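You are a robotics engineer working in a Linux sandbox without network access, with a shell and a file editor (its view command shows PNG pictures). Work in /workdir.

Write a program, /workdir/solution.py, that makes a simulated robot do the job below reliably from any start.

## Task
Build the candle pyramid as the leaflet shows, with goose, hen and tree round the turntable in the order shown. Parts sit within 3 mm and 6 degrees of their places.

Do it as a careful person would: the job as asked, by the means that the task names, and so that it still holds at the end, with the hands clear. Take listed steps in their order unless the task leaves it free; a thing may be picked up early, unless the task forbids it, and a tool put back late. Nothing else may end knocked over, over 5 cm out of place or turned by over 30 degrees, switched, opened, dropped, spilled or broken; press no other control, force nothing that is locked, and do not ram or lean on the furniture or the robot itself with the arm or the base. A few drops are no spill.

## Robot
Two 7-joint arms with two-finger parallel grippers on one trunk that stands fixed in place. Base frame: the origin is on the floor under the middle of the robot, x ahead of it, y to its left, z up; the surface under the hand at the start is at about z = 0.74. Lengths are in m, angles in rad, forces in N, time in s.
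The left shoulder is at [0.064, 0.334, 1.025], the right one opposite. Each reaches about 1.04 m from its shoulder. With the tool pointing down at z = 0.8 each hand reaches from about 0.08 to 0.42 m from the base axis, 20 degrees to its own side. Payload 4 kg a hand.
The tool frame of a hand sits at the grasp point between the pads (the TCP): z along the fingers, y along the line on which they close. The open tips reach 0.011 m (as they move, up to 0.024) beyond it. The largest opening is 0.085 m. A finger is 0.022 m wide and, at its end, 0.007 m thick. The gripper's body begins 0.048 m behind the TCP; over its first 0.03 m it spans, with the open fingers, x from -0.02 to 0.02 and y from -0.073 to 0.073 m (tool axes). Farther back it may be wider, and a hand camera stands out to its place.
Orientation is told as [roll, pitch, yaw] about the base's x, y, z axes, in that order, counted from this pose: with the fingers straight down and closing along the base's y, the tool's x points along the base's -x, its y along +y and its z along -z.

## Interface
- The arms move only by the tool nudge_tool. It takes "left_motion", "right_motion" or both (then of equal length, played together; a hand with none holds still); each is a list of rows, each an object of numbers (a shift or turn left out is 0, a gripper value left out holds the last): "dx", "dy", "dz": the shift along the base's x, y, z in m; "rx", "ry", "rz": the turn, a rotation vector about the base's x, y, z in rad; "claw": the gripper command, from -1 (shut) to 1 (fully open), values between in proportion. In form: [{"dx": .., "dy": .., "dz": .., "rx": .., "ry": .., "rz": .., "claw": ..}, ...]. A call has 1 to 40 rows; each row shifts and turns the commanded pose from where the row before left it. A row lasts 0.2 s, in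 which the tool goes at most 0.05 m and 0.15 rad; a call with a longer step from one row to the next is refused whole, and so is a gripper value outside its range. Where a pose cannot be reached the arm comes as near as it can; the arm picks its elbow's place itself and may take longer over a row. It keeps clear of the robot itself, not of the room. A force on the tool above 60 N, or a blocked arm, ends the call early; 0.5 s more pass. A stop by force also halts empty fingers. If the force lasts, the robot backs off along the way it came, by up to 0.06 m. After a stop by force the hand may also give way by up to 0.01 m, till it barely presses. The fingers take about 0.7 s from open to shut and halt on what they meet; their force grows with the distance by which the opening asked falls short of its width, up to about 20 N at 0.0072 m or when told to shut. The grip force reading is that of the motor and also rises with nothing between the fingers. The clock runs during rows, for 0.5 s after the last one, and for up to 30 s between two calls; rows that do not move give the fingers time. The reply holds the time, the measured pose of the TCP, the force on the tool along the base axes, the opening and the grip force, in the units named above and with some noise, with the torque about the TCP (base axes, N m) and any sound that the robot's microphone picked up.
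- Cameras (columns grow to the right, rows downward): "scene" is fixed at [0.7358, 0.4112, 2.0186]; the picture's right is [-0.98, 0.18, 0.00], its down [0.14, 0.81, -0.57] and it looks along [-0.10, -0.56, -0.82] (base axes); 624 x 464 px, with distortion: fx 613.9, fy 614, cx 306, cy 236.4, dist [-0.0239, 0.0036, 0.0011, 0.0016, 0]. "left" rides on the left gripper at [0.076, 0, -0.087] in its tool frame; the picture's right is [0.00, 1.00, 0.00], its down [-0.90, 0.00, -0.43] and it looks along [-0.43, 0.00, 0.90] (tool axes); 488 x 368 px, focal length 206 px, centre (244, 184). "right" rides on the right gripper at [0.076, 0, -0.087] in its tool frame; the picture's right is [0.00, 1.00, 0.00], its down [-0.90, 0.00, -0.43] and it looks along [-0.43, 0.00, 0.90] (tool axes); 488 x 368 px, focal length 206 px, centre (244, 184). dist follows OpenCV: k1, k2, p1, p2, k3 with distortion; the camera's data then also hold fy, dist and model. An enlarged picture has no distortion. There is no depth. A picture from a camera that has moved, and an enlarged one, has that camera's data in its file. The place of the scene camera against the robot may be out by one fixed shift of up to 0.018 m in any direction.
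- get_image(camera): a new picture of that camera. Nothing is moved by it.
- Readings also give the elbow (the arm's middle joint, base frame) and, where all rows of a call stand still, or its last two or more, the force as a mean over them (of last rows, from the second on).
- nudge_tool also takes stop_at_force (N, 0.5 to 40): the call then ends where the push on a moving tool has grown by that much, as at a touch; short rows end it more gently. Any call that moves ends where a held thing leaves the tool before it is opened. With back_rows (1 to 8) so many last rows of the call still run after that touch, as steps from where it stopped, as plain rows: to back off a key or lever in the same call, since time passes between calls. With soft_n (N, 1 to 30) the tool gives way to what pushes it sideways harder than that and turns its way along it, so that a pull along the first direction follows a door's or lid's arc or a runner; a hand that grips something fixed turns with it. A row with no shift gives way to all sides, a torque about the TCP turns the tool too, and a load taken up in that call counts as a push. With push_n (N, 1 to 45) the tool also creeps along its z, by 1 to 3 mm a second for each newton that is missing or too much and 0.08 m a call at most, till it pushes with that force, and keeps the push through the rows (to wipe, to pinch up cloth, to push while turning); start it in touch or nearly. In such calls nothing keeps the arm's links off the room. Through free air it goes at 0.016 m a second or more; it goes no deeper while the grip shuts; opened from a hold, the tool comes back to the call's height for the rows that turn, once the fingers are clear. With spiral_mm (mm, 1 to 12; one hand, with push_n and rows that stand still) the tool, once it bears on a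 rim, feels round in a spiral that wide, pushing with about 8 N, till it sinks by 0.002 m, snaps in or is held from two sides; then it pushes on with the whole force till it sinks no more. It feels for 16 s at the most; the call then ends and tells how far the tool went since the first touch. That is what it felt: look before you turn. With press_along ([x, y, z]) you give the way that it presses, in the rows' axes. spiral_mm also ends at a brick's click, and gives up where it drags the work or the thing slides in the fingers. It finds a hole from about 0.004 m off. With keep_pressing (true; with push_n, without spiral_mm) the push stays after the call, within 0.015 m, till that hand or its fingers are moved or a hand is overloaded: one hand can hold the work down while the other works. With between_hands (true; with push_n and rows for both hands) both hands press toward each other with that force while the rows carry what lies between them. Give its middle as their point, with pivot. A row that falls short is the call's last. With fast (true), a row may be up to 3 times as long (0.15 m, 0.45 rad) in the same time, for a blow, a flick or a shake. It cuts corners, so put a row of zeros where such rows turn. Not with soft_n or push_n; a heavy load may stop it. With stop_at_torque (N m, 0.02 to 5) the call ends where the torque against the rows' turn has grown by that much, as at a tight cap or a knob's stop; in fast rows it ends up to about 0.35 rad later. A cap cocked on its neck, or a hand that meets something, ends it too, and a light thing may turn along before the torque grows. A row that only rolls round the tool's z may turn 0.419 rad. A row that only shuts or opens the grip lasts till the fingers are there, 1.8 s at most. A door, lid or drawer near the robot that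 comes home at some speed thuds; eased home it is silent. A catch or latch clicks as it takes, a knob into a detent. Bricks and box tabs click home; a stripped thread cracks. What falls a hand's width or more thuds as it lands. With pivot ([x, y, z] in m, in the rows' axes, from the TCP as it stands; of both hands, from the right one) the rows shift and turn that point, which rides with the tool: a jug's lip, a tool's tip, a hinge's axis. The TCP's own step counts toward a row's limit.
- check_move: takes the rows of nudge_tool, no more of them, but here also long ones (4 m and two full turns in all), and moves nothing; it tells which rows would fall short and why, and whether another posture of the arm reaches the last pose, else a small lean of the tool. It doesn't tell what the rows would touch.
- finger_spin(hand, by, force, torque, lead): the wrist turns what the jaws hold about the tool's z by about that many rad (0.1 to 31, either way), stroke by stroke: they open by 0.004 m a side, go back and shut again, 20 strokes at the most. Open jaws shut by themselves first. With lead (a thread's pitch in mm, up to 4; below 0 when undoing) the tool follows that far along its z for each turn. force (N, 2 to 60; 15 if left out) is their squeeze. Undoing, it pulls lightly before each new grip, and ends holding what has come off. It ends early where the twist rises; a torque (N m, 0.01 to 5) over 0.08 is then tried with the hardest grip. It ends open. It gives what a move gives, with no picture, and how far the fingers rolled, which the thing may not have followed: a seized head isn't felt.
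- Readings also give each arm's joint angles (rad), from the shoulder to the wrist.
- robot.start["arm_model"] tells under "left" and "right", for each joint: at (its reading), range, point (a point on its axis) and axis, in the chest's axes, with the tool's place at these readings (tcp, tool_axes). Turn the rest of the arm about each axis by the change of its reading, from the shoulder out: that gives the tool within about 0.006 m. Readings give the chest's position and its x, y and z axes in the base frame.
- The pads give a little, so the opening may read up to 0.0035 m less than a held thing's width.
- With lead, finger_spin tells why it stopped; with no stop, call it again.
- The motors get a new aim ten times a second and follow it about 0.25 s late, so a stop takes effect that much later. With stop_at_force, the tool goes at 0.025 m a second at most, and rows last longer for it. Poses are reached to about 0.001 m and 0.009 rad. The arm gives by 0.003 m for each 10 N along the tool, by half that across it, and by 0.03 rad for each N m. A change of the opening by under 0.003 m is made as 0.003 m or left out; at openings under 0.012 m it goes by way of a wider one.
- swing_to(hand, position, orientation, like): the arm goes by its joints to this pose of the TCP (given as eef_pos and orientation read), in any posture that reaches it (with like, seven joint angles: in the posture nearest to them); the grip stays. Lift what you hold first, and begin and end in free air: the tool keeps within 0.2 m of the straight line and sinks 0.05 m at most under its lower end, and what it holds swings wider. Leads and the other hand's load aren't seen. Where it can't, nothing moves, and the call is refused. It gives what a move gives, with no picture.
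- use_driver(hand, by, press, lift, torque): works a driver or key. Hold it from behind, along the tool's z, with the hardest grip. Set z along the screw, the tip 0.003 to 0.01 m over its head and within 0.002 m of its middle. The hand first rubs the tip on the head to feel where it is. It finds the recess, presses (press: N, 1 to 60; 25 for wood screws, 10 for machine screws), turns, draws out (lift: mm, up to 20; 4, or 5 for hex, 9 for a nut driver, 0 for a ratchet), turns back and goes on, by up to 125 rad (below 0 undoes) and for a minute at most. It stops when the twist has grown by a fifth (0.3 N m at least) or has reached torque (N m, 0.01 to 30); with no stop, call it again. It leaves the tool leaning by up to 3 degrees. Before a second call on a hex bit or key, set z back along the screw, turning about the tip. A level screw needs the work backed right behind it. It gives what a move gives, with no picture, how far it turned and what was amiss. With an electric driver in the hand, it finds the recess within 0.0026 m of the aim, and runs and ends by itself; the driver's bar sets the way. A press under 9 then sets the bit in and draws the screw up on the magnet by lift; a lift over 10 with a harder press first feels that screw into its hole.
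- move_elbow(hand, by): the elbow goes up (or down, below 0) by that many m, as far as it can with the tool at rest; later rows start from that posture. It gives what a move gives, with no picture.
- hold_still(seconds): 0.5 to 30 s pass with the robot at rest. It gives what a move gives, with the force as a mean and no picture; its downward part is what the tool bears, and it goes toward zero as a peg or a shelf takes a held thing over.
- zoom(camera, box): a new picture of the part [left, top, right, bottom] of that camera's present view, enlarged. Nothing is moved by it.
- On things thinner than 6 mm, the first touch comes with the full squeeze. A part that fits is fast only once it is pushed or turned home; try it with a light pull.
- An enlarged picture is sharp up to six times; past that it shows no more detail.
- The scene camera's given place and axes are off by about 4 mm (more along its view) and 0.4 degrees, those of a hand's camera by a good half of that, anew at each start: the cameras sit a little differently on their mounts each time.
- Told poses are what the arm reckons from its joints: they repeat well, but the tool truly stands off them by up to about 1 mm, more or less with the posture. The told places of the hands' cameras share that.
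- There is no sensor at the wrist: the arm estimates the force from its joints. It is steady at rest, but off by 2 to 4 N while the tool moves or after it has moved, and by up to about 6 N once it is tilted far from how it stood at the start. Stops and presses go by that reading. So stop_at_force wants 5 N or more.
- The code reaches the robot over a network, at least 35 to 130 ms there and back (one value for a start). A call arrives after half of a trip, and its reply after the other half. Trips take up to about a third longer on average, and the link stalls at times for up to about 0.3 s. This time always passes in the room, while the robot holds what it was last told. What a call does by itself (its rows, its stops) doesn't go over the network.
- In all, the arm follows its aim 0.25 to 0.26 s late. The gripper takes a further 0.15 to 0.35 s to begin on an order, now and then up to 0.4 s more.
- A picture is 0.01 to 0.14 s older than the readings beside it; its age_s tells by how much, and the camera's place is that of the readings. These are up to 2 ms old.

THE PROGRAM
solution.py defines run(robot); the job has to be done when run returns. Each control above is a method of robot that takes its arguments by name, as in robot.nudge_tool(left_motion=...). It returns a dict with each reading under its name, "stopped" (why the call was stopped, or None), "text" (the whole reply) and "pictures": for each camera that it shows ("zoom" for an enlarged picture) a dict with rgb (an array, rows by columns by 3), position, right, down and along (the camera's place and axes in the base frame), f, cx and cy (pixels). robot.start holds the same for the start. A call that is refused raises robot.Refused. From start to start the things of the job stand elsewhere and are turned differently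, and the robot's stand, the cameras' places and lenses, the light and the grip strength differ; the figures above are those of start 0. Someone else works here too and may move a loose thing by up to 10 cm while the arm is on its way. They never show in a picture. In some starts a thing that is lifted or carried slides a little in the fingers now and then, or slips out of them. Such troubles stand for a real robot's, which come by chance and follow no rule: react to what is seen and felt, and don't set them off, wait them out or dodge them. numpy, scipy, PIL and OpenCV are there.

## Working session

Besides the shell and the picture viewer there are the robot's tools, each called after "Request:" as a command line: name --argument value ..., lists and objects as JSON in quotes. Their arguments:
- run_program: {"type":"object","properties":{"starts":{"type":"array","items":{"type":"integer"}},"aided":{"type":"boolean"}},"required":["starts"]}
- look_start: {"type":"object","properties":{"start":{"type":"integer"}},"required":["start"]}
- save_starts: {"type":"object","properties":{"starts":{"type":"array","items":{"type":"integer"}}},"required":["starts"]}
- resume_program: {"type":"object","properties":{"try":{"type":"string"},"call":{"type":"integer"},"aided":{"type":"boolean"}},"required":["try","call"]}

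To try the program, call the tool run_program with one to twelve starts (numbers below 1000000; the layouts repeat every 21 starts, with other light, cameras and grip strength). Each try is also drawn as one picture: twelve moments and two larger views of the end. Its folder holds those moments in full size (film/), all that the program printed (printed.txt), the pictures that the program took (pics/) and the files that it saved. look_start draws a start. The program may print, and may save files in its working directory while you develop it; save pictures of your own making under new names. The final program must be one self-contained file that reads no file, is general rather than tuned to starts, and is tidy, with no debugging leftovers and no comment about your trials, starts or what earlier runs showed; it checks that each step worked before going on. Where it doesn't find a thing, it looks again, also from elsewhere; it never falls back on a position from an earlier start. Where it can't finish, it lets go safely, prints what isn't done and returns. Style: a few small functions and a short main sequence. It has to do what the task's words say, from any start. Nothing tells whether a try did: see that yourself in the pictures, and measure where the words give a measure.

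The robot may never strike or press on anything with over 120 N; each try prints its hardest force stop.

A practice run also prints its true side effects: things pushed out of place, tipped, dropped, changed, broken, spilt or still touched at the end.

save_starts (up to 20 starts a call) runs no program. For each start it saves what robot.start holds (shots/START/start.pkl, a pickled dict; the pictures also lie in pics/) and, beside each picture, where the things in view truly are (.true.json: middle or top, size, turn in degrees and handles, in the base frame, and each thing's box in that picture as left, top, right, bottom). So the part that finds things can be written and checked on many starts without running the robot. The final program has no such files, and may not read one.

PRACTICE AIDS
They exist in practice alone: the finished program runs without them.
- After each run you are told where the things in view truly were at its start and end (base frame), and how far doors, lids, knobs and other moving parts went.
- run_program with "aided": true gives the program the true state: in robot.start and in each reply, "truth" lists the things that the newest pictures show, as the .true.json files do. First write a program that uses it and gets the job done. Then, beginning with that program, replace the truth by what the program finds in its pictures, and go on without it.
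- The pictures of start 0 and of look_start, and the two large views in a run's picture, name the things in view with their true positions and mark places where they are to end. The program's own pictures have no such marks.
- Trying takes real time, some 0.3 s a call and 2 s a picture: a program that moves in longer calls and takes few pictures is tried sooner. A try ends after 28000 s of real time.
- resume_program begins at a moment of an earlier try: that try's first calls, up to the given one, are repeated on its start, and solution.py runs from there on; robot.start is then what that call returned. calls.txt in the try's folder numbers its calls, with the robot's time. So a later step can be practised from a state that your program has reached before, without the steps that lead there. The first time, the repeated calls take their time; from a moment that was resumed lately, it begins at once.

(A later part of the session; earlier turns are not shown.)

```bash
cd /workdir && cat src/k_task.py
```

```text
# ---------------------------------------------------------------- seats

FIGURES = ("goose", "hen", "tree")
STEPS = ("turntable",) + FIGURES + ("column", "yoke", "candle", "hub", "vane")
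ROTORS = {"turntable": 3, "hub": 6}     # how many times a full turn of each repeats its looks

# How far a part goes into (or over) what takes it, and how many turns about its z are as good.
FITS = {"turntable": (14, 24), "goose": (4, 1), "hen": (4, 1), "tree": (4, 24), "column": (12, 24), "yoke": (47, 3),
        "candle": (16, 24), "hub": (16, 24), "vane": (19, 1)}
VANE_SAG = pose((0.7 * MM, 0, 1.1 * MM), 3.4 * DEG * Y)     # a vane's own weight tips it within its hole's play

# Where the holders keep their parts: kind of holder, kinds of part, poses in the holder's frame.
SLOTS = {"stand": (("column", "candle"), pose(grid((-30, 30), (-55, 0, 55), [14.2]) * MM)),
         "rack": (("vane",), pose(grid([0], np.arange(-2.5, 3) * 55, [33.6]) * MM, -3.2 * DEG * X))}
SLOT_MIDDLE = 22 * MM                                       # how high over the table the holders' holes have their middle


class Seat:
    """A place for a part of some kind on another thing."""

    def __init__(self, kind, anchor, at, yaw=0):
        self.kind, self.anchor, self.local = kind, anchor, pose(np.multiply(at, MM), Z * yaw * DEG)
        self.depth, self.repeats = FITS[kind][0] * MM, FITS[kind][1]

    def poses(self):
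        return self.anchor.T @ self.local @ yawed(np.arange(self.repeats) * 2 * np.pi / self.repeats)

    def nearest(self, T, height=0.0):
        """The pose at this height over the seat that is turned most like T."""
        R = (inv(self.anchor.T @ self.local) @ T)[:3, :3]
        yaw, step = np.arctan2(R[1, 0] - R[0, 1], R[0, 0] + R[1, 1]), 2 * np.pi / self.repeats
        return self.anchor.T @ self.local @ pose(height * Z, Z * (yaw if self.repeats > 6 else step * round(yaw / step)))

    def error(self, T):
        """Shift and turn of a part at T from the seat, in the seat's axes."""
        return gap(np.eye(4), inv(self.nearest(T)) @ T)

    def rest(self, T):
        """Where a part that is put in at T comes to rest."""
        return self.nearest(T) @ (VANE_SAG if self.kind == "vane" else np.eye(4))

    def takes(self, thing, doubt=1.0):
        return within(gap(self.rest(thing.T), thing.T), 2.8 * doubt, 5 * doubt)

    def grips(self, thing):
        """Whether a part has gone in far enough to stay there."""
        error = self.error(thing.T)
        return within(error * [1, 1, 0, 1, 1, 1], 6, 20) and -0.005 < error[2] < 0.6 * min(self.depth, 0.012)


def within(step, mm, degrees):
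    return norm(step[:3]) < mm * MM and norm(step[3:]) < degrees * DEG


def all_of(rig, kind):
    return [thing for thing in rig.things if thing.kind == kind]


def free_seats(rig, kind):
    """The seats that the next part of this kind may take."""
    anchors = all_of(rig, "hub" if kind == "vane" else "turntable" if kind in FIGURES + ("hub",) else "base")
    if kind in FIGURES:
        rings = THIRDS
        for other in rig.things:
            if other.seat and other.kind in FIGURES:
                ahead = 120 * (FIGURES.index(kind) - FIGURES.index(other.kind))
                rings = [np.arctan2(*other.seat.local[1::-1, 3]) / DEG + ahead]
        places = [(polar(RING_CIRCLE, a, 22), a + 90) for a in rings]
    else:
        places = {"turntable": [(31 * Z, 0)], "yoke": [(148.5 * Z, 0)], "hub": [(148.3 * Z, 0)],
                  "column": [(polar(SOCKET_CIRCLE, a, 31.8), 0) for a in THIRDS],
                  "candle": [(polar(CUP_CIRCLE, a + 180, 32), 0) for a in THIRDS],
                  "vane": [(polar(HOLE_CIRCLE, a, 28.1), a) for a in SIXTHS]}[kind]
    taken = [thing.seat.local[:3, 3] for thing in all_of(rig, kind) if thing.seat]
    return [Seat(kind, anchor, at, yaw) for anchor in anchors for at, yaw in places
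            if (anchor.seat or anchor.kind == "base") and all(norm(at * MM - other) > MM for other in taken)]


def pyramid(rig):
    """The parts as they will stand when all is built."""
    built = types.SimpleNamespace(things=rig.things[:1])
    for kind in STEPS:
        while seats := free_seats(built, kind):
            built.things.append(Thing(kind, seats[0].poses()[0], seats[0]))
            if kind in FIGURES:
                break
    return built.things[1:]


# ---------------------------------------------------------------- measuring

LOOSE = np.repeat([3 * MM, 4 * DEG], 3)
# How far what takes a part may be from where it is believed to be: three shifts (mm) and three turns (degrees).
PLAY = {name: np.array(spread) * np.repeat([MM, DEG], 3) for name, spread in (
    ("base", (2, 2, 1, 0.2, 0.2, 1)), ("turntable", (1.5, 1.5, 1, 0.5, 0.5, 6)),
    ("shaft", (0.4, 0.4, 0.5, 0.1, 0.1, 0.1)), ("hub", (2, 2, 1, 2, 2, 6)))}


def outline(thing, grow=1.25):
    middle = thing.shape.middle
    return apply(thing.T, middle + grow * (thing.shape.corners - middle))


def locate(rig, thing, views, spread=LOOSE):
    """Fit a thing afresh, from farther off too in case it has shifted; returns whether the pictures show it."""
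    others, best, middle = [t for t in rig.things if t is not thing], None, pose(thing.shape.middle)
    for count, size in enumerate((0, 1, 2, 1, 3, 2) * 3):
        trial = Thing(thing.kind, best.T if count % 2 else thing.T)
        if size:
            shake(trial, views, others, size * spread)
        fit([trial], views, [spread], others)
        trial.score = trial.match - 0.02 * bool(count) - 6 * norm(gap(thing.T @ middle, trial.T @ middle)[:3])
        best = trial if not best or trial.score > best.score else best
        if best.match > 0.78 - 0.02 * count:
            break
    rig.note("locate", best, views, count, gap(thing.T, best.T))
    if seen := best.match > max(DOUBT, SURE - 0.1 - 0.04 * thing.failures):
        rig.place(thing, best.T)
    thing.match = best.match
    return seen


def follow_spin(rig, rotor, views, anyhow=False):
    """Find how far the turntable or the hub has spun, by the rims of its holes and what stands in them."""
    edges, span = [rotor.shape.rims[:, :6]], 180 / (1 if anyhow else ROTORS[rotor.kind])
    angles = np.arange(-span, span, 1.0) * DEG
    for rider in [t for t in rig.riders(rotor) if t.kind not in ROTORS]:
        T, sharp = inv(rotor.T) @ rider.T, rider.shape.edges[rider.shape.edges[:, 12] > 0][::8]
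        edges.append(np.c_[apply(T, sharp[:, :3]), sharp[:, 3:6] @ T[:3, :3].T])
    votes = np.zeros(len(angles))
    for view in views:
        seen = Thing(rotor.kind, rotor.T)
        fit([seen], [view], [PLAY[rotor.kind] * [1, 1, 1, 1, 1, 0.001]], [t for t in rig.things if t is not rotor])
        votes += edge_votes(view, seen.T @ yawed(angles), np.vstack(edges), 1.6)
    if votes.max() > 1.15 * votes[abs(angles) < 3.5 * DEG].max():
        rig.note("spun", rotor, angles[votes.argmax()] / DEG, votes.max() / votes[abs(angles) < 3.5 * DEG].max())
        rig.place(rotor, rotor.T @ yawed(angles[votes.argmax()]))


def measure(rig, thing, seat):
    """Fit a part and its anchor in the same pictures; returns the part's error from its seat."""
    anchor, points = seat.anchor, np.vstack([outline(thing), seat.nearest(thing.T)[:3, 3] + 0.05 * BALL])
    views = rig.pictures(thing, points, rig.arms)
    if anchor.kind == "turntable":
        rig.place(anchor, anchor.seat.nearest(anchor.T))
    if anchor.kind in ROTORS and thing.kind not in ROTORS:
        follow_spin(rig, anchor, views)
        locate(rig, anchor, views, PLAY[anchor.kind])
    if not locate(rig, thing, views):
        raise Trouble(f"the {thing.kind} is not seen where it should be")
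    trials = [Thing(t.kind, t.T) for t in (thing, anchor)]
    others = [t for t in rig.things if t not in (thing, anchor)]
    fit(trials, views, [LOOSE, PLAY["shaft" if thing.kind == "hub" else anchor.kind]], others, 2.5 * MM)
    rig.note("measure", *trials, views, gap(anchor.T, trials[1].T))
    if trials[1].mismatch > 1 - DOUBT:
        raise Trouble(f"the {anchor.kind} is not seen where it should be")
    for t, trial in zip((thing, anchor), trials):
        rig.place(t, trial.T)
    rig.note("error", thing, seat.error(thing.T))
    return seat.error(thing.T)


def near_seat(thing, seat):
    """Points and normals on a part and its anchor round the joint between them."""
    joint = seat.nearest(thing.T, seat.depth / 2)[:3, 3]
    rows = []
    for t in (thing, seat.anchor):
        skin = np.c_[apply(t.T, t.shape.skin[:, :3]), t.shape.skin[:, 3:6] @ t.T[:3, :3].T]
        skin = skin[norm(skin[:, :3] - joint) < max(0.035, 0.6 * thing.shape.radius)]
        rows.append(skin[::len(skin) // 60 + 1])
    return np.hsplit(np.vstack(rows), 2)


def watch(rig, worker, postures, seat):
    """Bring the other arm's camera to where it will see a part over its seat, from another side than the worker's."""
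    arm, tool = rig.other(worker), worker.forward(postures[:1])[0][0]
    part = Thing(worker.held.kind, pose(seat.depth * seat.anchor.T[:3, 2]) @ tool @ worker.grip)
    points, normals = near_seat(part, seat)
    middle, things = points.mean(0), [part] + [t for t in rig.things if t is not worker.held]
    sight, body = unit((tool @ HAND_CAMERA)[:3, 3] - middle), body_of([worker], postures[0])
    taken = np.vstack([worker.cloud(q) for q in postures])

    def cost(eye):
        way = unit(eye - middle)
        seen = in_sight(eye, points[normals @ way > 0.1], things, body).mean()
        return 4 * (1 - seen) + 3 * (way @ sight) ** 2 + 3 * norm(eye - middle) + way[2] ** 2

    ways = bearing(*grid(range(0, 360, 20), (22, 38, 55)).T)
    eyes = [(distance, way) for distance in (0.27, 0.36, 0.48, 0.65, 0.85) for way in ways]
    tools = np.array([viewpoints(middle, *eye) for eye in eyes])
    costs = arm.postures(tools.reshape(-1, 4, 4))[1].min(1).reshape(len(eyes), -1)
    costs = np.array([cost(middle + distance * way) if np.isfinite(c).any() else np.inf
                      for (distance, way), c in zip(eyes, costs)])
    costs += 0.6 * min(3, rig.setbacks) * CHANCE.random(len(costs))
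    camera = arm.T @ HAND_CAMERA
    x, y, z = apply(inv(camera), middle[None])[0]
    framed = abs(x) < 0.8 * z and -0.65 * z < y < 0.15 * z
    if not framed or cost(camera[:3, 3]) > costs.min() + 1.2 or rig.in_the_way(arm, taken):
        rig.travel(arm, tools.reshape(-1, 4, 4), np.repeat(costs, tools.shape[1]), taken)


# ---------------------------------------------------------------- handling the parts

def lift_of(thing):
    """How a part is first moved: out of a socket along its axis, else straight up."""
    return 0.035 * (thing.T[:3, 2] if thing.T[2, 2] > np.cos(6 * DEG) else Z)


def in_place(rig, thing, arms):
    """Look at a thing before it is gripped; False if it has shifted so far that the grasp needs planning anew."""
    before = thing.T
    if not locate(rig, thing, rig.pictures(thing, outline(thing, 1.5), arms)):
        if not rig.holder():
            rig.forget(thing)
        raise Trouble(f"the {thing.kind} is not where it was")
    return within(gap(before, thing.T), 4, 6)


def close_on(rig, arm, thing, width, tool):
    """From a stand-off, move in to a grasp (given in the part's frame) and shut the fingers on the right width."""
    goal = thing.T @ tool
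    stopped = (rig.slide(arm, *backed(goal, (0.8, 0.45)))
               or rig.slide(arm, goal, pace=0.005, stop_at_force=10) or rig.slide(arm, opening=0))
    rig.note("closed", stopped, arm.opening, width)
    arm.width = width
    if stopped or not -min(3.5 * MM, 0.6 * width) < arm.opening - width < 2.5 * MM:
        let_go(rig, arm)
        raise Trouble(f"the {arm.side} hand did not get its hold on the {thing.kind}")
    arm.held, arm.grip = thing, inv(arm.T) @ thing.T


def let_go(rig, arm):
    arm.held = None
    rig.slide(arm, opening=max(arm.width + GRIP_PLAY, arm.opening + 4 * MM))
    rig.slide(arm, *backed(arm.aim, [0.3]), pace=0.01)
    rig.slide(arm, *backed(arm.aim, [0.7]))


def release(rig, arm, seat):
    """Leave a part in its seat, and count it as placed unless the pictures show otherwise."""
    thing = arm.held
    let_go(rig, arm)
    thing.seat, thing.T = seat, seat.rest(thing.T)
    measure(rig, thing, seat)
    if not seat.takes(thing):
        thing.seat, thing.failures = None, thing.failures + 1


def stayed(rig, arm, holder, carried):
    """Whether the pictures show a holder where it stood, rather than carried along with the part drawn from it."""
    views = rig.pictures(arm.held, arm.held.T[:3, 3] - 0.03 * Z + 0.07 * BALL, [arm])
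    trials = [Thing(holder.kind, T) for T in (holder.T, carried @ holder.T)]
    for trial in trials:
        fit([trial], views, [LOOSE], [t for t in rig.things if t is not holder])
    rig.note("stayed", *trials, views)
    return trials[0].match >= trials[1].match


def lift(rig, arm):
    """Raise a part that was just gripped; one in a holder is first set upright, so that it does not bind in its hole."""
    thing, start = arm.held, arm.aim
    holder = next((t for t in rig.things if t.kind in SLOTS
                   and norm((t.T @ SLOTS[t.kind][1] - thing.T)[:, :3, 3]).min() < 5 * MM), None)
    way = [pose(lift_of(thing)) @ start]
    if holder:
        pivot = thing.T[:3, 3] + (holder.T[2, 3] + SLOT_MIDDLE - thing.T[2, 3]) * thing.T[:3, 2]
        way = pose(pivot + np.outer((0, 0.035), Z), np.cross(thing.T[:3, 2], Z)) @ pose(-pivot) @ start
    if rig.slide(arm, *way, pace=0.005, stop_at_force=20) or holder and not stayed(rig, arm, holder, arm.aim @ inv(start)):
        rig.slide(arm, start, pace=0.005, stop_at_force=8)
        let_go(rig, arm)
        raise Trouble(f"the {thing.kind} would not come free")


def pick(rig, arm, thing, width, tool, postures):
    """Take a part up. One that sits well in a seat is left; a vane stuck in the hub would lift it, and is pressed home."""
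    tool, rig.part = inv(thing.T) @ tool, thing
    rig.slide(arm, opening=width + GRIP_PLAY)
    rig.go(arm, postures[1], postures[::2])
    if not in_place(rig, thing, [arm]):
        return
    if seat := next((seat for seat in free_seats(rig, thing.kind) if seat.grips(thing)), None):
        measure(rig, thing, seat)
        if seat.takes(thing):
            thing.seat = seat
            return
    close_on(rig, arm, thing, width, tool)
    if seat and thing.kind == "vane":
        rig.slide(arm, seat.nearest(thing.T) @ inv(arm.grip), pace=0.002, stop_at_force=10)
        release(rig, arm, seat)
    else:
        lift(rig, arm)


def hand_over(rig, giver, width, tool):
    taker, thing = rig.other(giver), giver.held
    giving, taking = rig.meeting(giver, tool, width)
    rig.slide(taker, opening=width + GRIP_PLAY)
    rig.go(giver, giving)
    rig.go(taker, taking[1], meeting=True)
    if in_place(rig, thing, rig.arms):
        close_on(rig, taker, thing, width, tool)
        let_go(rig, giver)


def insert(rig, arm, seat):
    """Line a held part up by the pictures and lower it home; if it catches, try a little to either side."""
    thing, height = arm.held, seat.depth
    over = lambda z: seat.nearest(thing.T, z) @ inv(arm.grip)
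    unseen = unit((rig.other(arm).T @ HAND_CAMERA - thing.T)[:3, 3] * [1, 1, 0])
    for aside in pose(np.outer((0, 0, 1.5, -1.5), unseen * MM)):
        for _ in range(3):
            rig.slide(arm, over(height + 3 * MM), pace=0.005, stop_at_force=8)
            measure(rig, thing, seat)
            rig.note("aim", seat.error(arm.aim @ arm.grip))
            if within(seat.error(arm.aim @ arm.grip) * [1, 1, 0, 1, 1, 1], 0.6, 1.5):
                break
        way = [aside @ over(height + 1.5 * MM), aside @ over(height - 3 * MM), over(-0.5 * MM)]
        rig.slide(arm, *way, pace=0.002, stop_at_force=6)
        rig.note("down", bool(getattr(rig.robot, "last", {}).get("stopped")), seat.error(thing.T))
        if (height := min(measure(rig, thing, seat)[2], seat.depth)) < 2.2 * MM:
            return
    raise Trouble(f"the {thing.kind} would not go in")


def put(rig, arm, seat, tool, postures):
    """Bring a held part to its seat, unless it proves to sit so far askew in the hand that a new plan is needed."""
    thing = arm.held
    watch(rig, arm, postures, seat)
    rig.go(arm, postures[2])
    watch(rig, arm, postures, seat)
    measure(rig, thing, seat)
    try:
        if within(gap(tool, seat.nearest(thing.T) @ inv(arm.grip)), 4, 6):
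            insert(rig, arm, seat)
    finally:
        if arm.held and seat.grips(thing):
            release(rig, arm, seat)
        elif arm.held and (rise := seat.depth + HOVER - seat.error(thing.T)[2]) > 0.01:
            rig.slide(arm, pose(rise * seat.anchor.T[:3, 2]) @ arm.aim, pace=0.01)


def spinning(rig, rotor, angle):
    """The action that turns the turntable or the hub by this angle, or by as much of it as an arm can; or None."""
    tools, widths, costs, turns = grasps_of(rotor.kind)
    tools, riders = rotor.T @ turns @ tools[:, None], rig.riders(rotor)
    near = rig.clouds([t for t in rig.things if t in riders + [rotor] or norm(gap(rotor.T, t.T)[:2]) > 0.1])
    for part in np.unique(np.minimum(abs(angle), np.array([25, 45, 65, 100]) * DEG))[::-1]:
        arc = about(rotor.T, np.linspace(0, np.sign(angle) * part, int(part / (12 * DEG)) + 2))
        space = Space(rig.table.height, rig.clouds([rotor]) + [apply(inv(T), c) for T in arc[1:] for c in near])
        options = []
        for arm in [arm for arm in rig.arms if not arm.held]:
            ends = arm.postures((arc[-1] @ tools).reshape(-1, 4, 4))[1].min(1).reshape(tools.shape[:2])
            access = Access(arm, space, tools, widths, 0.003 * Z, ends + costs[:, None])
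            while (k := access.cheapest()) is not None:
                m, tool, postures = access.best(k)
                if (way := arm.sweep(postures[0], np.vstack([arc @ tool, backed(arc[-1] @ tool, [1])]))) is not None:
                    options.append((access.cost[k, m], arm, widths[k], inv(rotor.T) @ tool, postures[1], way))
                    break
                access.cost[k, m] = np.inf
        if options:
            return functools.partial(spin, rig, rotor, arc, *min(options, key=lambda option: option[0])[1:])
    return None


def spin(rig, rotor, arc, arm, width, tool, start, way):
    """Take the turntable or the hub by its middle and turn it along an arc."""
    rig.slide(arm, opening=width + GRIP_PLAY)
    rig.go(arm, start, way)
    close_on(rig, arm, rotor, width, tool)
    before, held, arm.held = rotor.T, arm.aim, None
    rig.slide(arm, *(arc[1:] @ held), pace=0.012)
    rig.place(rotor, before @ yawed(gap(held, arm.aim)[5]))
    let_go(rig, arm)
    views = rig.pictures(rotor, rotor.T[:3, 3] + 0.12 * BALL, [arm])
    follow_spin(rig, rotor, views)
    rig.note("spin", rotor, views, gap(before, rotor.T))


def raking(rig, part):
    """The action that draws a lying part over the table towards an arm, for when no grasp of it is in reach; or None."""
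    skin, (points, radii), options = apply(part.T, part.shape.skin[:, :3]), hand_points(whole_mm(RAKE + GRIP_PLAY)), []
    if part.T[2, 2] > 0.8 or skin[:, 2].min() > rig.table.height + 6 * MM:
        return None
    middle, space, own = np.r_[skin.mean(0)[:2], rig.table.height], Space(rig.table.height, rig.clouds([part])), Space(-1, [skin])
    beyond, tilt, roll = grid(np.arange(0.02, 0.09, 0.006), np.arange(15, 50, 10) * DEG, (0, np.pi)).T
    prongs = (pose(np.outer(beyond, X) + np.outer(3.5 * MM + 0.011 * np.sin(tilt), Z), -np.outer(tilt, Y))
              @ pose(axes=TOOL_DOWN) @ yawed(roll) @ pose(-finger_tip(RAKE + GRIP_PLAY) * Z))
    for arm, veer, length in itertools.product(rig.arms, np.arange(-60, 61, 20) * DEG, (0.13, 0.08)):
        heading = pose(middle) @ yawed(np.arctan2(*(middle - arm.shoulder)[1::-1]) + veer)
        pull, tools = -length * heading[:3, 0], heading @ prongs
        if space.tree.query(skin[::5] + np.linspace(0.2, 0.85, 5)[:, None, None] * pull)[0].min() > 4 * MM:
            clear = own.clearance(apply(tools[:, None] @ backed(np.eye(4)), points), radii, 0.005).min(1) > 4 * MM
            costs = np.where(clear, 30 * (beyond - length * np.cos(veer)) + tilt, np.inf)
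            access = Access(arm, space, tools[None], [RAKE], pull, costs + rig.setbacks * CHANCE.random())
            if access.cheapest() is not None:
                options.append((access.cost.min(), functools.partial(rake, rig, arm, part, pull, *access.best(0)[1:])))
    return min(options, key=lambda option: option[0], default=(0, None))[1]


def rake(rig, arm, part, pull, tool, postures):
    """Lower the half-open fingers behind a part and draw it along; where it has got to has then to be seen."""
    rig.slide(arm, opening=RAKE + GRIP_PLAY)
    rig.go(arm, postures[1], postures[::2])
    stopped = rig.slide(arm, tool, pose(pull) @ tool, pace=0.005, stop_at_force=10)
    rig.note("raked", stopped, pull, tool[:3, 2])
    part.T = pose(0.5 * pull) @ part.T
    rig.forget(part)
    rig.slide(arm, pose(0.05 * Z) @ arm.aim, pace=0.01)


def resting_places(rig, arm, space):
    """Poses in which a held part could lie on the table (its usual ways up first), and what each counts against it."""
    thing, base, leaflet = arm.held, *rig.things[:2]
    cells = rig.table.cells(arm.shoulder, 0.9, 0.03, [0])
    room = np.minimum(cKDTree(space.tree.data[::5, :2]).query(cells[:, :2])[0], rig.table.margin(cells) - 0.04)
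    costs = (30 * np.maximum(0.04 + thing.shape.radius - room, 0) + 3 * (apply(inv(leaflet.T), cells)[:, 0] > 0)
             + norm(cells - base.T[:3, 3]) + min(3, rig.setbacks) * CHANCE.random(len(cells)))
    best, ups = np.argsort(costs)[:60], unit(np.vstack([RESTS[thing.kind], -arm.grip[2, :3], thing.T[2, :3]]))
    rests = pose(turn=unit(np.cross(ups, Z)) * np.arccos(ups[:, 2:])) @ pose(-thing.shape.middle)
    rests[:, 2, 3] += 3 * MM - apply(rests, thing.shape.hull)[..., 2].min(1)
    poses = pose(cells[best])[:, None, None] @ yawed(np.arange(0, 360, 30) * DEG)[:, None] @ rests
    costs = costs[best, None, None] + 2 * (np.arange(len(ups)) >= len(ups) - 2)
    load = apply(poses, probes_of(thing.kind)[0][0][:60])
    room = np.minimum(space.tree.query(load, distance_upper_bound=0.03)[0], rig.table.margin(load) - 0.02).min(-1)
    return poses[room > 0.012], (costs + 60 * np.maximum(0.03 - room, 0))[room > 0.012]


def set_down(rig, arm):
    """Lay what an arm holds on a free patch of the table that the growing pyramid will not hem in."""
    thing, coming = arm.held, [apply(t.T, t.shape.skin[:, :3]) for t in pyramid(rig)]
    space = Space(rig.table.height, rig.clouds([thing]) + coming)
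    poses, costs = resting_places(rig, arm, space)
    access = Access(arm, space, (poses @ inv(arm.grip))[None], [arm.width], 0.04 * Z, costs)
    if access.cheapest() is None:
        raise Trouble(f"no place was found to lay the {thing.kind} down")
    _, tool, postures = access.best(0)
    rig.go(arm, postures[2], postures[:2])
    rig.slide(arm, pose(-3 * MM * Z) @ tool, pace=0.005, stop_at_force=6)
    thing.failures, thing.cramped = thing.failures + 1, False
    let_go(rig, arm)


# ---------------------------------------------------------------- planning a part's way

def handicap(rig, thing):
    """What it counts against taking a part now that it has failed before or that others lie on it."""
    others = Space(-1, [np.zeros((1, 3))] + rig.clouds([t for t in rig.things if t is thing or t.kind not in FITS or t.seat]))
    lifted = apply(pose(np.outer((0.2, 0.5, 1), lift_of(thing))) @ thing.T, thing.shape.skin[:, :3])
    return 0.7 * thing.failures + 6 * (others.clearance(lifted, limit=0.003).min() < 1.5 * MM)


def fetch(rig, parts, clouds=None):
    """The action that picks one of these parts up in any way at all (among other things than now, if given), or None."""
    (tools, widths, costs, turns), options = grasps_of(parts[0].kind, True), []
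    for part, arm in itertools.product(parts, rig.arms):
        noise = 0.5 * min(3, max(rig.setbacks, part.failures)) * CHANCE.random(len(costs))
        access = Access(arm, Space(rig.table.height, clouds or rig.clouds([part])), part.T @ turns @ tools[:, None], widths,
                        lift_of(part), (costs + noise)[:, None] + handicap(rig, part))
        if (k := access.cheapest()) is not None:
            options.append((access.cost[k].min(), functools.partial(pick, rig, arm, part, widths[k], *access.best(k)[1:])))
    rig.note("plan", parts[0].kind, min([100 + o[0] for o in options], default=999), "any", None, widths[:1], 0)
    return min(options, key=lambda option: option[0], default=(0, None))[1]


def recover(rig, parts):
    """The action that gets one of these parts out of an awkward place, or None."""
    return fetch(rig, parts) or next(filter(None, (raking(rig, part) for part in parts)), None)


def hemmed_in(rig, part):
    """Whether no hand will get at a loose part once the pyramid has grown as far as its step."""
    if part.cramped is None:
        early = STEPS[:STEPS.index(part.kind) + (part.kind == "vane")]
        things = [t for t in rig.things if t.kind not in early and t.kind != part.kind]
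        things += [t for t in pyramid(rig) if t.kind in early]
        grown = [apply(t.T, t.shape.skin[:, :3] + 3 * MM * bool(t.seat) * t.shape.skin[:, 3:6]) for t in things]
        part.cramped = bool(early) and not fetch(rig, [part], grown)
    return part.cramped


def plan(rig, kind):
    """The next action on the cheapest way of bringing a part of this kind to a free seat, or None."""
    holder, seats = rig.holder(), free_seats(rig, kind)
    parts = [holder.held] if holder else [thing for thing in all_of(rig, kind) if not thing.seat]
    if not seats or not parts:
        return None
    tools, widths, costs, turns = grasps_of(kind)
    failures = min(3, max(rig.setbacks, *(part.failures for part in parts)))
    costs = costs + 0.5 * failures * CHANCE.random(len(costs))
    rooms = np.full(len(tools), GRIP_ROOM)
    if holder:
        tools, widths = np.vstack([tools, [inv(holder.grip)]]), np.r_[widths, holder.width]
        costs, rooms = np.r_[costs, 0], np.r_[rooms, GRIP_ROOM / 2]
    anchor, places = seats[0].anchor, np.vstack([seat.poses() for seat in seats])
    carried = [part for part in parts if holder or norm(gap(anchor.T, part.T)[:2]) < 0.12]
    spins = np.r_[0, np.arange(-180, 180, 20) + 10 * CHANCE.random() + 5] * DEG
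    spins = spins[:len(spins) if anchor.kind in ROTORS and kind != "hub" else 1]

    @functools.cache
    def space(*without, angle=0.0):
        turning = [anchor] + rig.riders(anchor)
        turned = [apply(about(anchor.T, angle) @ t.T, t.shape.skin[:, :3]) for t in turning]
        return Space(rig.table.height, rig.clouds(list(without) + turning) + turned)

    @functools.cache
    def first(arm):
        if holder:
            return Holding(len(tools))
        return Choice([Access(arm, space(part), part.T @ turns @ tools[:, None], widths, lift_of(part), handicap(rig, part))
                       for part in parts])

    @functools.cache
    def last(arm, count):
        return Choice([Access(arm, space(*carried, angle=a), about(anchor.T, a) @ places @ tools[:, None], widths,
                              anchor.T[:3, 2] * (seats[0].depth + HOVER), bool(a) * (SPIN_COST + 0.25 * abs(a)), rooms)
                       for a in spins[:count]])

    exchange, best = functools.cache(lambda: Exchange(tools, widths, turns)), (np.inf,)
    for count in sorted({1, len(spins)}):
        for passes, arm in itertools.product(range(3 if failures else 2), [holder] if holder else rig.arms):
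            end, extra = rig.other(arm) if passes % 2 else arm, passes * PASS_COST
            if best[0] > extra + (count > 1) * (np.inf if holder and np.isfinite(best[0]) else SPIN_COST):
                cost, chain = cheapest_chain(first(arm), last(end, count), costs, exchange() if passes else None, passes)
                best = min(best, (cost + extra, arm, last(end, count), chain), key=lambda b: b[0])
    if np.isinf(best[0]):
        return functools.partial(set_down, rig, holder) if holder else recover(rig, parts)
    cost, arm, ending, chain = best
    turn, index, *goal = ending.best(chain[-1])
    rig.note("plan", kind, cost, arm.side, chain, widths[chain], spins[turn] / DEG)
    if turn:
        return spinning(rig, anchor, spins[turn]) or holder and functools.partial(set_down, rig, holder)
    if not holder:
        n, _, *start = first(arm).best(chain[0])
        return functools.partial(pick, rig, arm, parts[n], widths[chain[0]], *start)
    if len(chain) > 1:
        taker = exchange().takers[chain[1], exchange().cost[chain[0], chain[1]].argmin()]
        return functools.partial(hand_over, rig, arm, widths[chain[1]], taker)
    return functools.partial(put, rig, arm, seats[index // seats[0].repeats], *goal)
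```

```bash
cd /workdir && cat src/j_rig.py src/m_main.py
```

```text
# ---------------------------------------------------------------- moving and looking

SHORT = "it fell short"


class Trouble(Exception):
    """A step did not go as planned."""


class Refusal(Trouble):
    """The robot would not make a move, or not all of it."""


class Rig:
    """The robot, and the things known to be round it."""

    def __init__(self, robot):
        self.robot, self.table, self.things = robot, Table(), []
        self.headroom, self.leads, self.part, self.setbacks = 0.0, [], None, 0
        self.arms = [Arm(robot.start, side) for side in ("left", "right")]
        self.scene = Camera("scene", 12 * MM, 0.5 * DEG)
        self.lenses = {name: dict(picture) for name, picture in robot.start["pictures"].items()}

    def call(self, control, **arguments):
        try:
            reply = getattr(self.robot, control)(**arguments)
        except self.robot.Refused as refusal:
            raise Refusal(f"{control} was refused: {refusal}") from None
        for arm in self.arms:
            if f"{arm.side}_eef_pos" in reply:
                arm.read(reply)
        for arm in self.arms:
            if (thing := arm.held) and (arm.opening < SHUT or "left the tool" in (reply.get("stopped") or "")):
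                arm.aim = arm.T
                arm.read(self.robot.nudge_tool(**{f"{arm.side}_motion": [{"claw": -1}]}))
                if arm.opening < SHUT:
                    arm.held = None
                    if not self.other(arm).held:
                        self.forget(thing)
                        raise Trouble(f"the {thing.kind} slipped out of the {arm.side} hand")
        return reply

    def forget(self, thing):
        """Give up the belief in a thing's pose, and in what stood on it; its place is where to look first."""
        for rider in self.riders(thing):
            self.forget(rider)
        self.things.remove(thing)
        self.leads.append(np.r_[thing.T[:2, 3], self.table.height + 0.02])

    def riders(self, anchor):
        return [thing for thing in self.things if thing.seat and thing.seat.anchor is anchor]

    def place(self, thing, T):
        """Believe a thing to be at T, with all that stands on it."""
        for rider in self.riders(thing):
            self.place(rider, T @ inv(thing.T) @ rider.T)
        thing.T = T
        for arm in self.arms:
            if arm.held is thing:
                arm.grip = inv(arm.T) @ T

    def holder(self):
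        return next((arm for arm in self.arms if arm.held), None)

    def other(self, arm):
        return self.arms[arm is self.arms[0]]

    def clouds(self, without=()):
        return [apply(t.T, t.shape.skin[:, :3]) for t in self.things if t not in without]

    def body(self, arm):
        """The arm as it is now, among everything else as it is now."""
        space = Space(self.table.height + self.headroom, self.clouds([arm.held]) + [self.other(arm).cloud()])
        if arm.held:
            return Body(arm, space, load=apply(arm.grip, arm.held.shape.skin[:, :3]), table=self.table)
        return Body(arm, space)

    def swing(self, arm, path):
        for start, goal in zip([arm.q] + path, path):
            self.stride(arm, start, goal)

    def stride(self, arm, start, goal):
        """Go from one posture to another, in swings that the robot accepts and that keep the tool near a straight line."""
        tools = arm.forward(np.linspace(start, goal, 21))[0]
        way, T = tools[:, :3, 3], tools[-1]
        angles = Rotation.from_matrix(T[:3, :3] @ TOOL_DOWN).as_euler("xyz")
        try:
            if norm(way - np.linspace(way[0], way[-1], 21)).max() > 0.15 or way[:, 2].min() < way[[0, -1], 2].min() - 0.03:
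                raise Refusal("the way bends too much")
            stopped = self.call("swing_to", hand=arm.side, position=T[:3, 3].tolist(), orientation=angles.tolist(),
                                like=goal.tolist())["stopped"]
            arm.aim = arm.T if stopped else T
        except Refusal:
            self.note("refused")
            if abs(goal - start).max() > 0.25:
                self.stride(arm, start, (start + goal) / 2)
                return self.stride(arm, (start + goal) / 2, goal)
            if (stopped := self.slide(arm, T, pace=0.02)) == SHORT:
                raise
        if stopped:
            raise Trouble(f"the {arm.side} arm was stopped on its way: {stopped}")

    def slide(self, arm, *goals, opening=None, pace=0.03, **options):
        """Move the tool through these poses in straight lines; returns why it was stopped, if it was."""
        rows, poses = [], (arm.aim,) + goals
        for start, goal in zip(poses, goals):
            step = gap(start, goal)
            count = int(max(norm(step[:3]) / pace, norm(step[3:]) / (4 * pace))) + 1
            rows += [dict(zip(("dx", "dy", "dz", "rx", "ry", "rz"), (step / count).tolist())) for _ in range(count)]
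        if opening is not None:
            rows = rows or [{}]
            rows[0]["claw"] = float(np.clip(2 * opening / FULL_OPENING - 1, -1, 1))
        for first in range(0, len(rows), 40):
            stopped = self.call("nudge_tool", **{f"{arm.side}_motion": rows[first:first + 40]}, **options)["stopped"]
            if stopped:
                break
        if not stopped and norm(gap(arm.T, poses[-1])[:3]) > 5 * MM:
            stopped = SHORT
        arm.aim = arm.T if stopped else poses[-1]
        return stopped

    def frame(self, arm):
        """The whole view that a hand's camera (or, with no arm, the scene's) has now, without its picture."""
        camera = arm.camera if arm else self.scene
        view = View(self.lenses[camera.name], camera)
        view.told = arm.T @ HAND_CAMERA if arm else view.told
        return view

    def snap(self, arm, points=None):
        """A picture from a hand's camera or the scene's, enlarged to frame these points."""
        whole = self.frame(arm)
        low, high = np.zeros(2), whole.size.astype(float)
        if points is not None:
            pixels = np.clip(whole.project(points)[0], 0, whole.size)
            half = whole.size / 2 * np.clip((np.ptp(pixels, axis=0) / whole.size).max(), 1 / 6, 1)
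            middle = np.clip((pixels.min(0) + pixels.max(0)) / 2, half, whole.size - half)
            low, high = middle - half, middle + half
        reply = self.call("zoom", camera=whole.camera.name, box=np.r_[low, high].round(1).tolist())
        return View(reply["pictures"]["zoom"], whole.camera, body_of(self.arms), points is not None)

    def pictures(self, thing, points, arms):
        """Pictures of these points by the scene's camera and those arms' that have some of a thing in sight."""
        marks, views = apply(thing.T, probes_of(thing.kind)[0][0][:40]), []
        for arm in (*arms, None):
            whole, others = self.frame(arm), [t for t in self.things if t is not thing]
            seen = whole.shows(whole.project(marks)[0]) & in_sight(whole.T[:3, 3], marks, others, body_of(self.arms))
            views += [self.snap(arm, points)] if seen.mean() > 0.15 else []
        return views

    def evidence(self, views):
        return Evidence(views, self.things, self.table)

    def note(self, *_):
        pass

    def in_the_way(self, arm, cloud):
        return Body(arm, Space(-1, [cloud])).gap(arm.q[None], ARMS_ROOM + MM)[0] < ARMS_ROOM

    def go(self, arm, goal, onward=(), meeting=False):
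        """Swing an arm to a posture; unless they are meeting, the other arm makes way for that and the onward ones."""
        other, taken = self.other(arm), np.vstack([arm.cloud(q) for q in (goal, *onward)])
        path = None if not meeting and self.in_the_way(other, taken) else self.body(arm).path(arm.q, goal)
        if not path and not meeting:
            self.park(other, taken)
            path = self.body(arm).path(arm.q, goal)
        if not path:
            raise Trouble(f"no way was found for the {arm.side} arm")
        self.swing(arm, path)

    def travel(self, arm, tools, costs=0.0, taken=None):
        """Take the tool to the best of these poses that is clear of the taken space; False if it can get to none."""
        body = self.body(arm)
        q, cost = arm.postures(tools)
        cost = cost + np.reshape(costs, (-1, 1)) + 0.4 * abs(q - arm.q).max(-1)
        order = np.argsort(cost, axis=None)[:min(2400, np.isfinite(cost).sum())]
        kept = Body(arm, Space(-1, [self.other(arm).cloud() if taken is None else taken]))
        tries = 0
        for batch in np.array_split(order, len(order) // 24 + 1) if len(order) else ():
            goals, ok = arm.follow(q.reshape(-1, 7)[batch], tools[batch // q.shape[1]])
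            ok &= (body.room(goals) > TRAVEL_ROOM) & (kept.gap(goals, ARMS_ROOM + MM) > ARMS_ROOM)
            if ok.any():
                with contextlib.suppress(Refusal):
                    if path := body.path(arm.q, goals[ok][0]):
                        self.swing(arm, path)
                        return True
                if (tries := tries + 1) > 3:
                    break
        return False

    def park(self, arm, taken=None):
        """Take an arm to where it hides little from the scene's camera: back and up, or with a load over the table."""
        places = arm.shoulder + polar(0.36, np.sign(arm.shoulder[1]) * np.arange(-20, 81, 20), 0.03)
        if arm.held:
            places = self.table.cells(arm.shoulder, 0.9, 0.1, [0.2])
            places = places[self.table.margin(places) > 0.1]
        turns = pose(turn=np.outer((0, -0.6), Y))[:, None] @ yawed(np.arange(0, 360, 30) * DEG)
        tools = pose(places[:, None, None], axes=turns[..., :3, :3] @ TOOL_DOWN).reshape(-1, 4, 4)
        eye, along = (np.array(self.lenses["scene"][key]) for key in ("position", "along"))
        ways = unit((self.things[0].T[:3, 3] - eye) if self.things else along)
        aside = np.arccos(unit(tools[:, :3, 3] - 0.15 * tools[:, :3, 2] - eye) @ ways)
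        self.travel(arm, tools, 8 * np.maximum(0.55 - aside, 0), taken)

    def meeting(self, giver, tool, width):
        """Postures in which the giver holds its part out and the other hand stands off a grasp of it."""
        taker = self.other(giver)
        places = self.table.cells(giver.shoulder, 0.95, 0.02, np.arange(0.1, 0.37, 0.02))
        odds = (0.001 + np.clip(self.table.margin(places), 0, 0.14)) ** 2 * (1e-6 + (norm(places - taker.shoulder) < 0.95))
        places = CHANCE.choice(places, 6000, p=odds / odds.sum())
        parts = pose(places, axes=Rotation.random(len(places), CHANCE).as_matrix())
        tools = [parts @ inv(giver.grip), parts @ tool]
        options = [arm.postures(T) for arm, T in zip((giver, taker), tools)]
        costs = [cost + 0.2 * abs(q - arm.q).max(-1) for arm, (q, cost) in zip((giver, taker), options)]
        total = costs[0].min(1) + costs[1].min(1) + 4 * (places[:, 2] - self.table.height)
        total += 20 * np.maximum(0.14 - self.table.margin(places), 0)
        space = Space(self.table.height, self.clouds([giver.held]))
        load = apply(giver.grip, giver.held.shape.skin[:, :3])
        bodies = Body(giver, space, load=load), Body(taker, space, width + GRIP_PLAY)
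        for i in np.argsort(total)[:min(300, np.isfinite(total).sum())]:
            found = [arm.follow(q[i, cost[i].argmin()], backed(T[i], (0, 1)))
                     for arm, (q, _), cost, T in zip((giver, taker), options, costs, tools)]
            if all(ok.all() and body.room(q).min() > TRAVEL_ROOM for body, (q, ok) in zip(bodies, found)):
                (a, radii), (b, _) = (arm.balls(q[:1])[:2] for arm, (q, _) in zip((giver, taker), found))
                if (norm(a[0, :18, None] - b[0]) - radii[:18, None] - radii).min() > 0.03:
                    return found[0][0][0], found[1][0]
        raise Trouble(f"no place was found to pass the {giver.held.kind} from hand to hand")


def viewpoints(target, distance, ways, raised=15):
    """Tool poses whose camera sees the target from these directions, a little above the picture's middle."""
    ways = unit(np.atleast_2d(ways))
    across = unit(np.cross(Z, ways) + 1e-6 * Y)
    eyes = pose(target + distance * ways, axes=np.stack([across, np.cross(across, ways), -ways], -1))
    rolls = yawed(np.arange(0, 360, 30) * DEG) @ pose(turn=-raised * DEG * X) @ inv(HAND_CAMERA)
    return (eyes[:, None] @ rolls).reshape(-1, 4, 4)


def bearing(azimuth, elevation):
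    return polar(np.cos(np.multiply(elevation, DEG)), azimuth, np.sin(np.multiply(elevation, DEG)))


# ---------------------------------------------------------------- the job

def undone(rig):
    """The leaflet's steps that are not done, in their order."""
    return [kind for kind in STEPS if sum(bool(thing.seat) for thing in all_of(rig, kind)) < KIT[kind]]


def due(rig):
    """The steps to work on: any that have come undone since they were finished, and the one that the work has reached."""
    reached = max([STEPS.index(thing.kind) for thing in rig.things if thing.seat], default=0)
    return undone(rig)[:1 + sum(STEPS.index(kind) < reached for kind in undone(rig))]


def advance(rig):
    """Do the next action towards the first step that is due; parts that it would hem in are moved away first."""
    kinds, holder = due(rig), rig.holder()
    if holder and (holder.held.kind not in kinds or holder.held.failures > 2 and CHANCE.random() < 0.5):
        return set_down(rig, holder)
    later = [t for t in rig.things if t.kind in undone(rig)[len(kinds):] and not t.seat and t.failures < 3]
    rescues = (recover(rig, [part]) for part in later if not holder and rig.setbacks < 4 and hemmed_in(rig, part))
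    plans = (plan(rig, kind) for kind in ([holder.held.kind] if holder else kinds))
    if not (action := next(filter(None, itertools.chain(rescues, plans)), None)):
        for part in all_of(rig, kinds[0]):
            part.failures += 1
        raise Trouble(f"no way was found to bring a {kinds[0]} to its place")
    action()


def build(rig):
    """Work through the steps, looking everything over after each setback and at the end."""
    unsure, most, actions = False, 0, 0
    while actions + 3 * rig.setbacks < PATIENCE:
        try:
            if not rig.things:
                survey(rig)
            elif unsure or rig.leads or not undone(rig):
                review(rig)
                if not undone(rig):
                    return
            unsure, actions = False, actions + 1
            advance(rig)
        except Trouble as trouble:
            print(f"Setback: {trouble}.")
            rig.note("trouble", trouble)
            unsure, rig.headroom, rig.setbacks = True, 0, rig.setbacks + 1
            if rig.part:
                rig.part.failures += 1
        if (seated := sum(bool(thing.seat) for thing in rig.things)) > most:
            most, actions, rig.setbacks = seated, 0, 0


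def withdraw(rig):
    """Lay down whatever is still held and draw both hands back."""
    for arm in rig.arms:
        for _ in range(3):
            try:
                if arm.held:
                    set_down(rig, arm)
                rig.park(arm)
                break
            except Trouble as trouble:
                print(f"Setback: {trouble}.")


def run(robot):
    rig = Rig(robot)
    build(rig)
    if undone(rig):
        withdraw(rig)
    print("Not done: " + ", ".join(undone(rig)) if undone(rig) else "The pyramid is built.")
```

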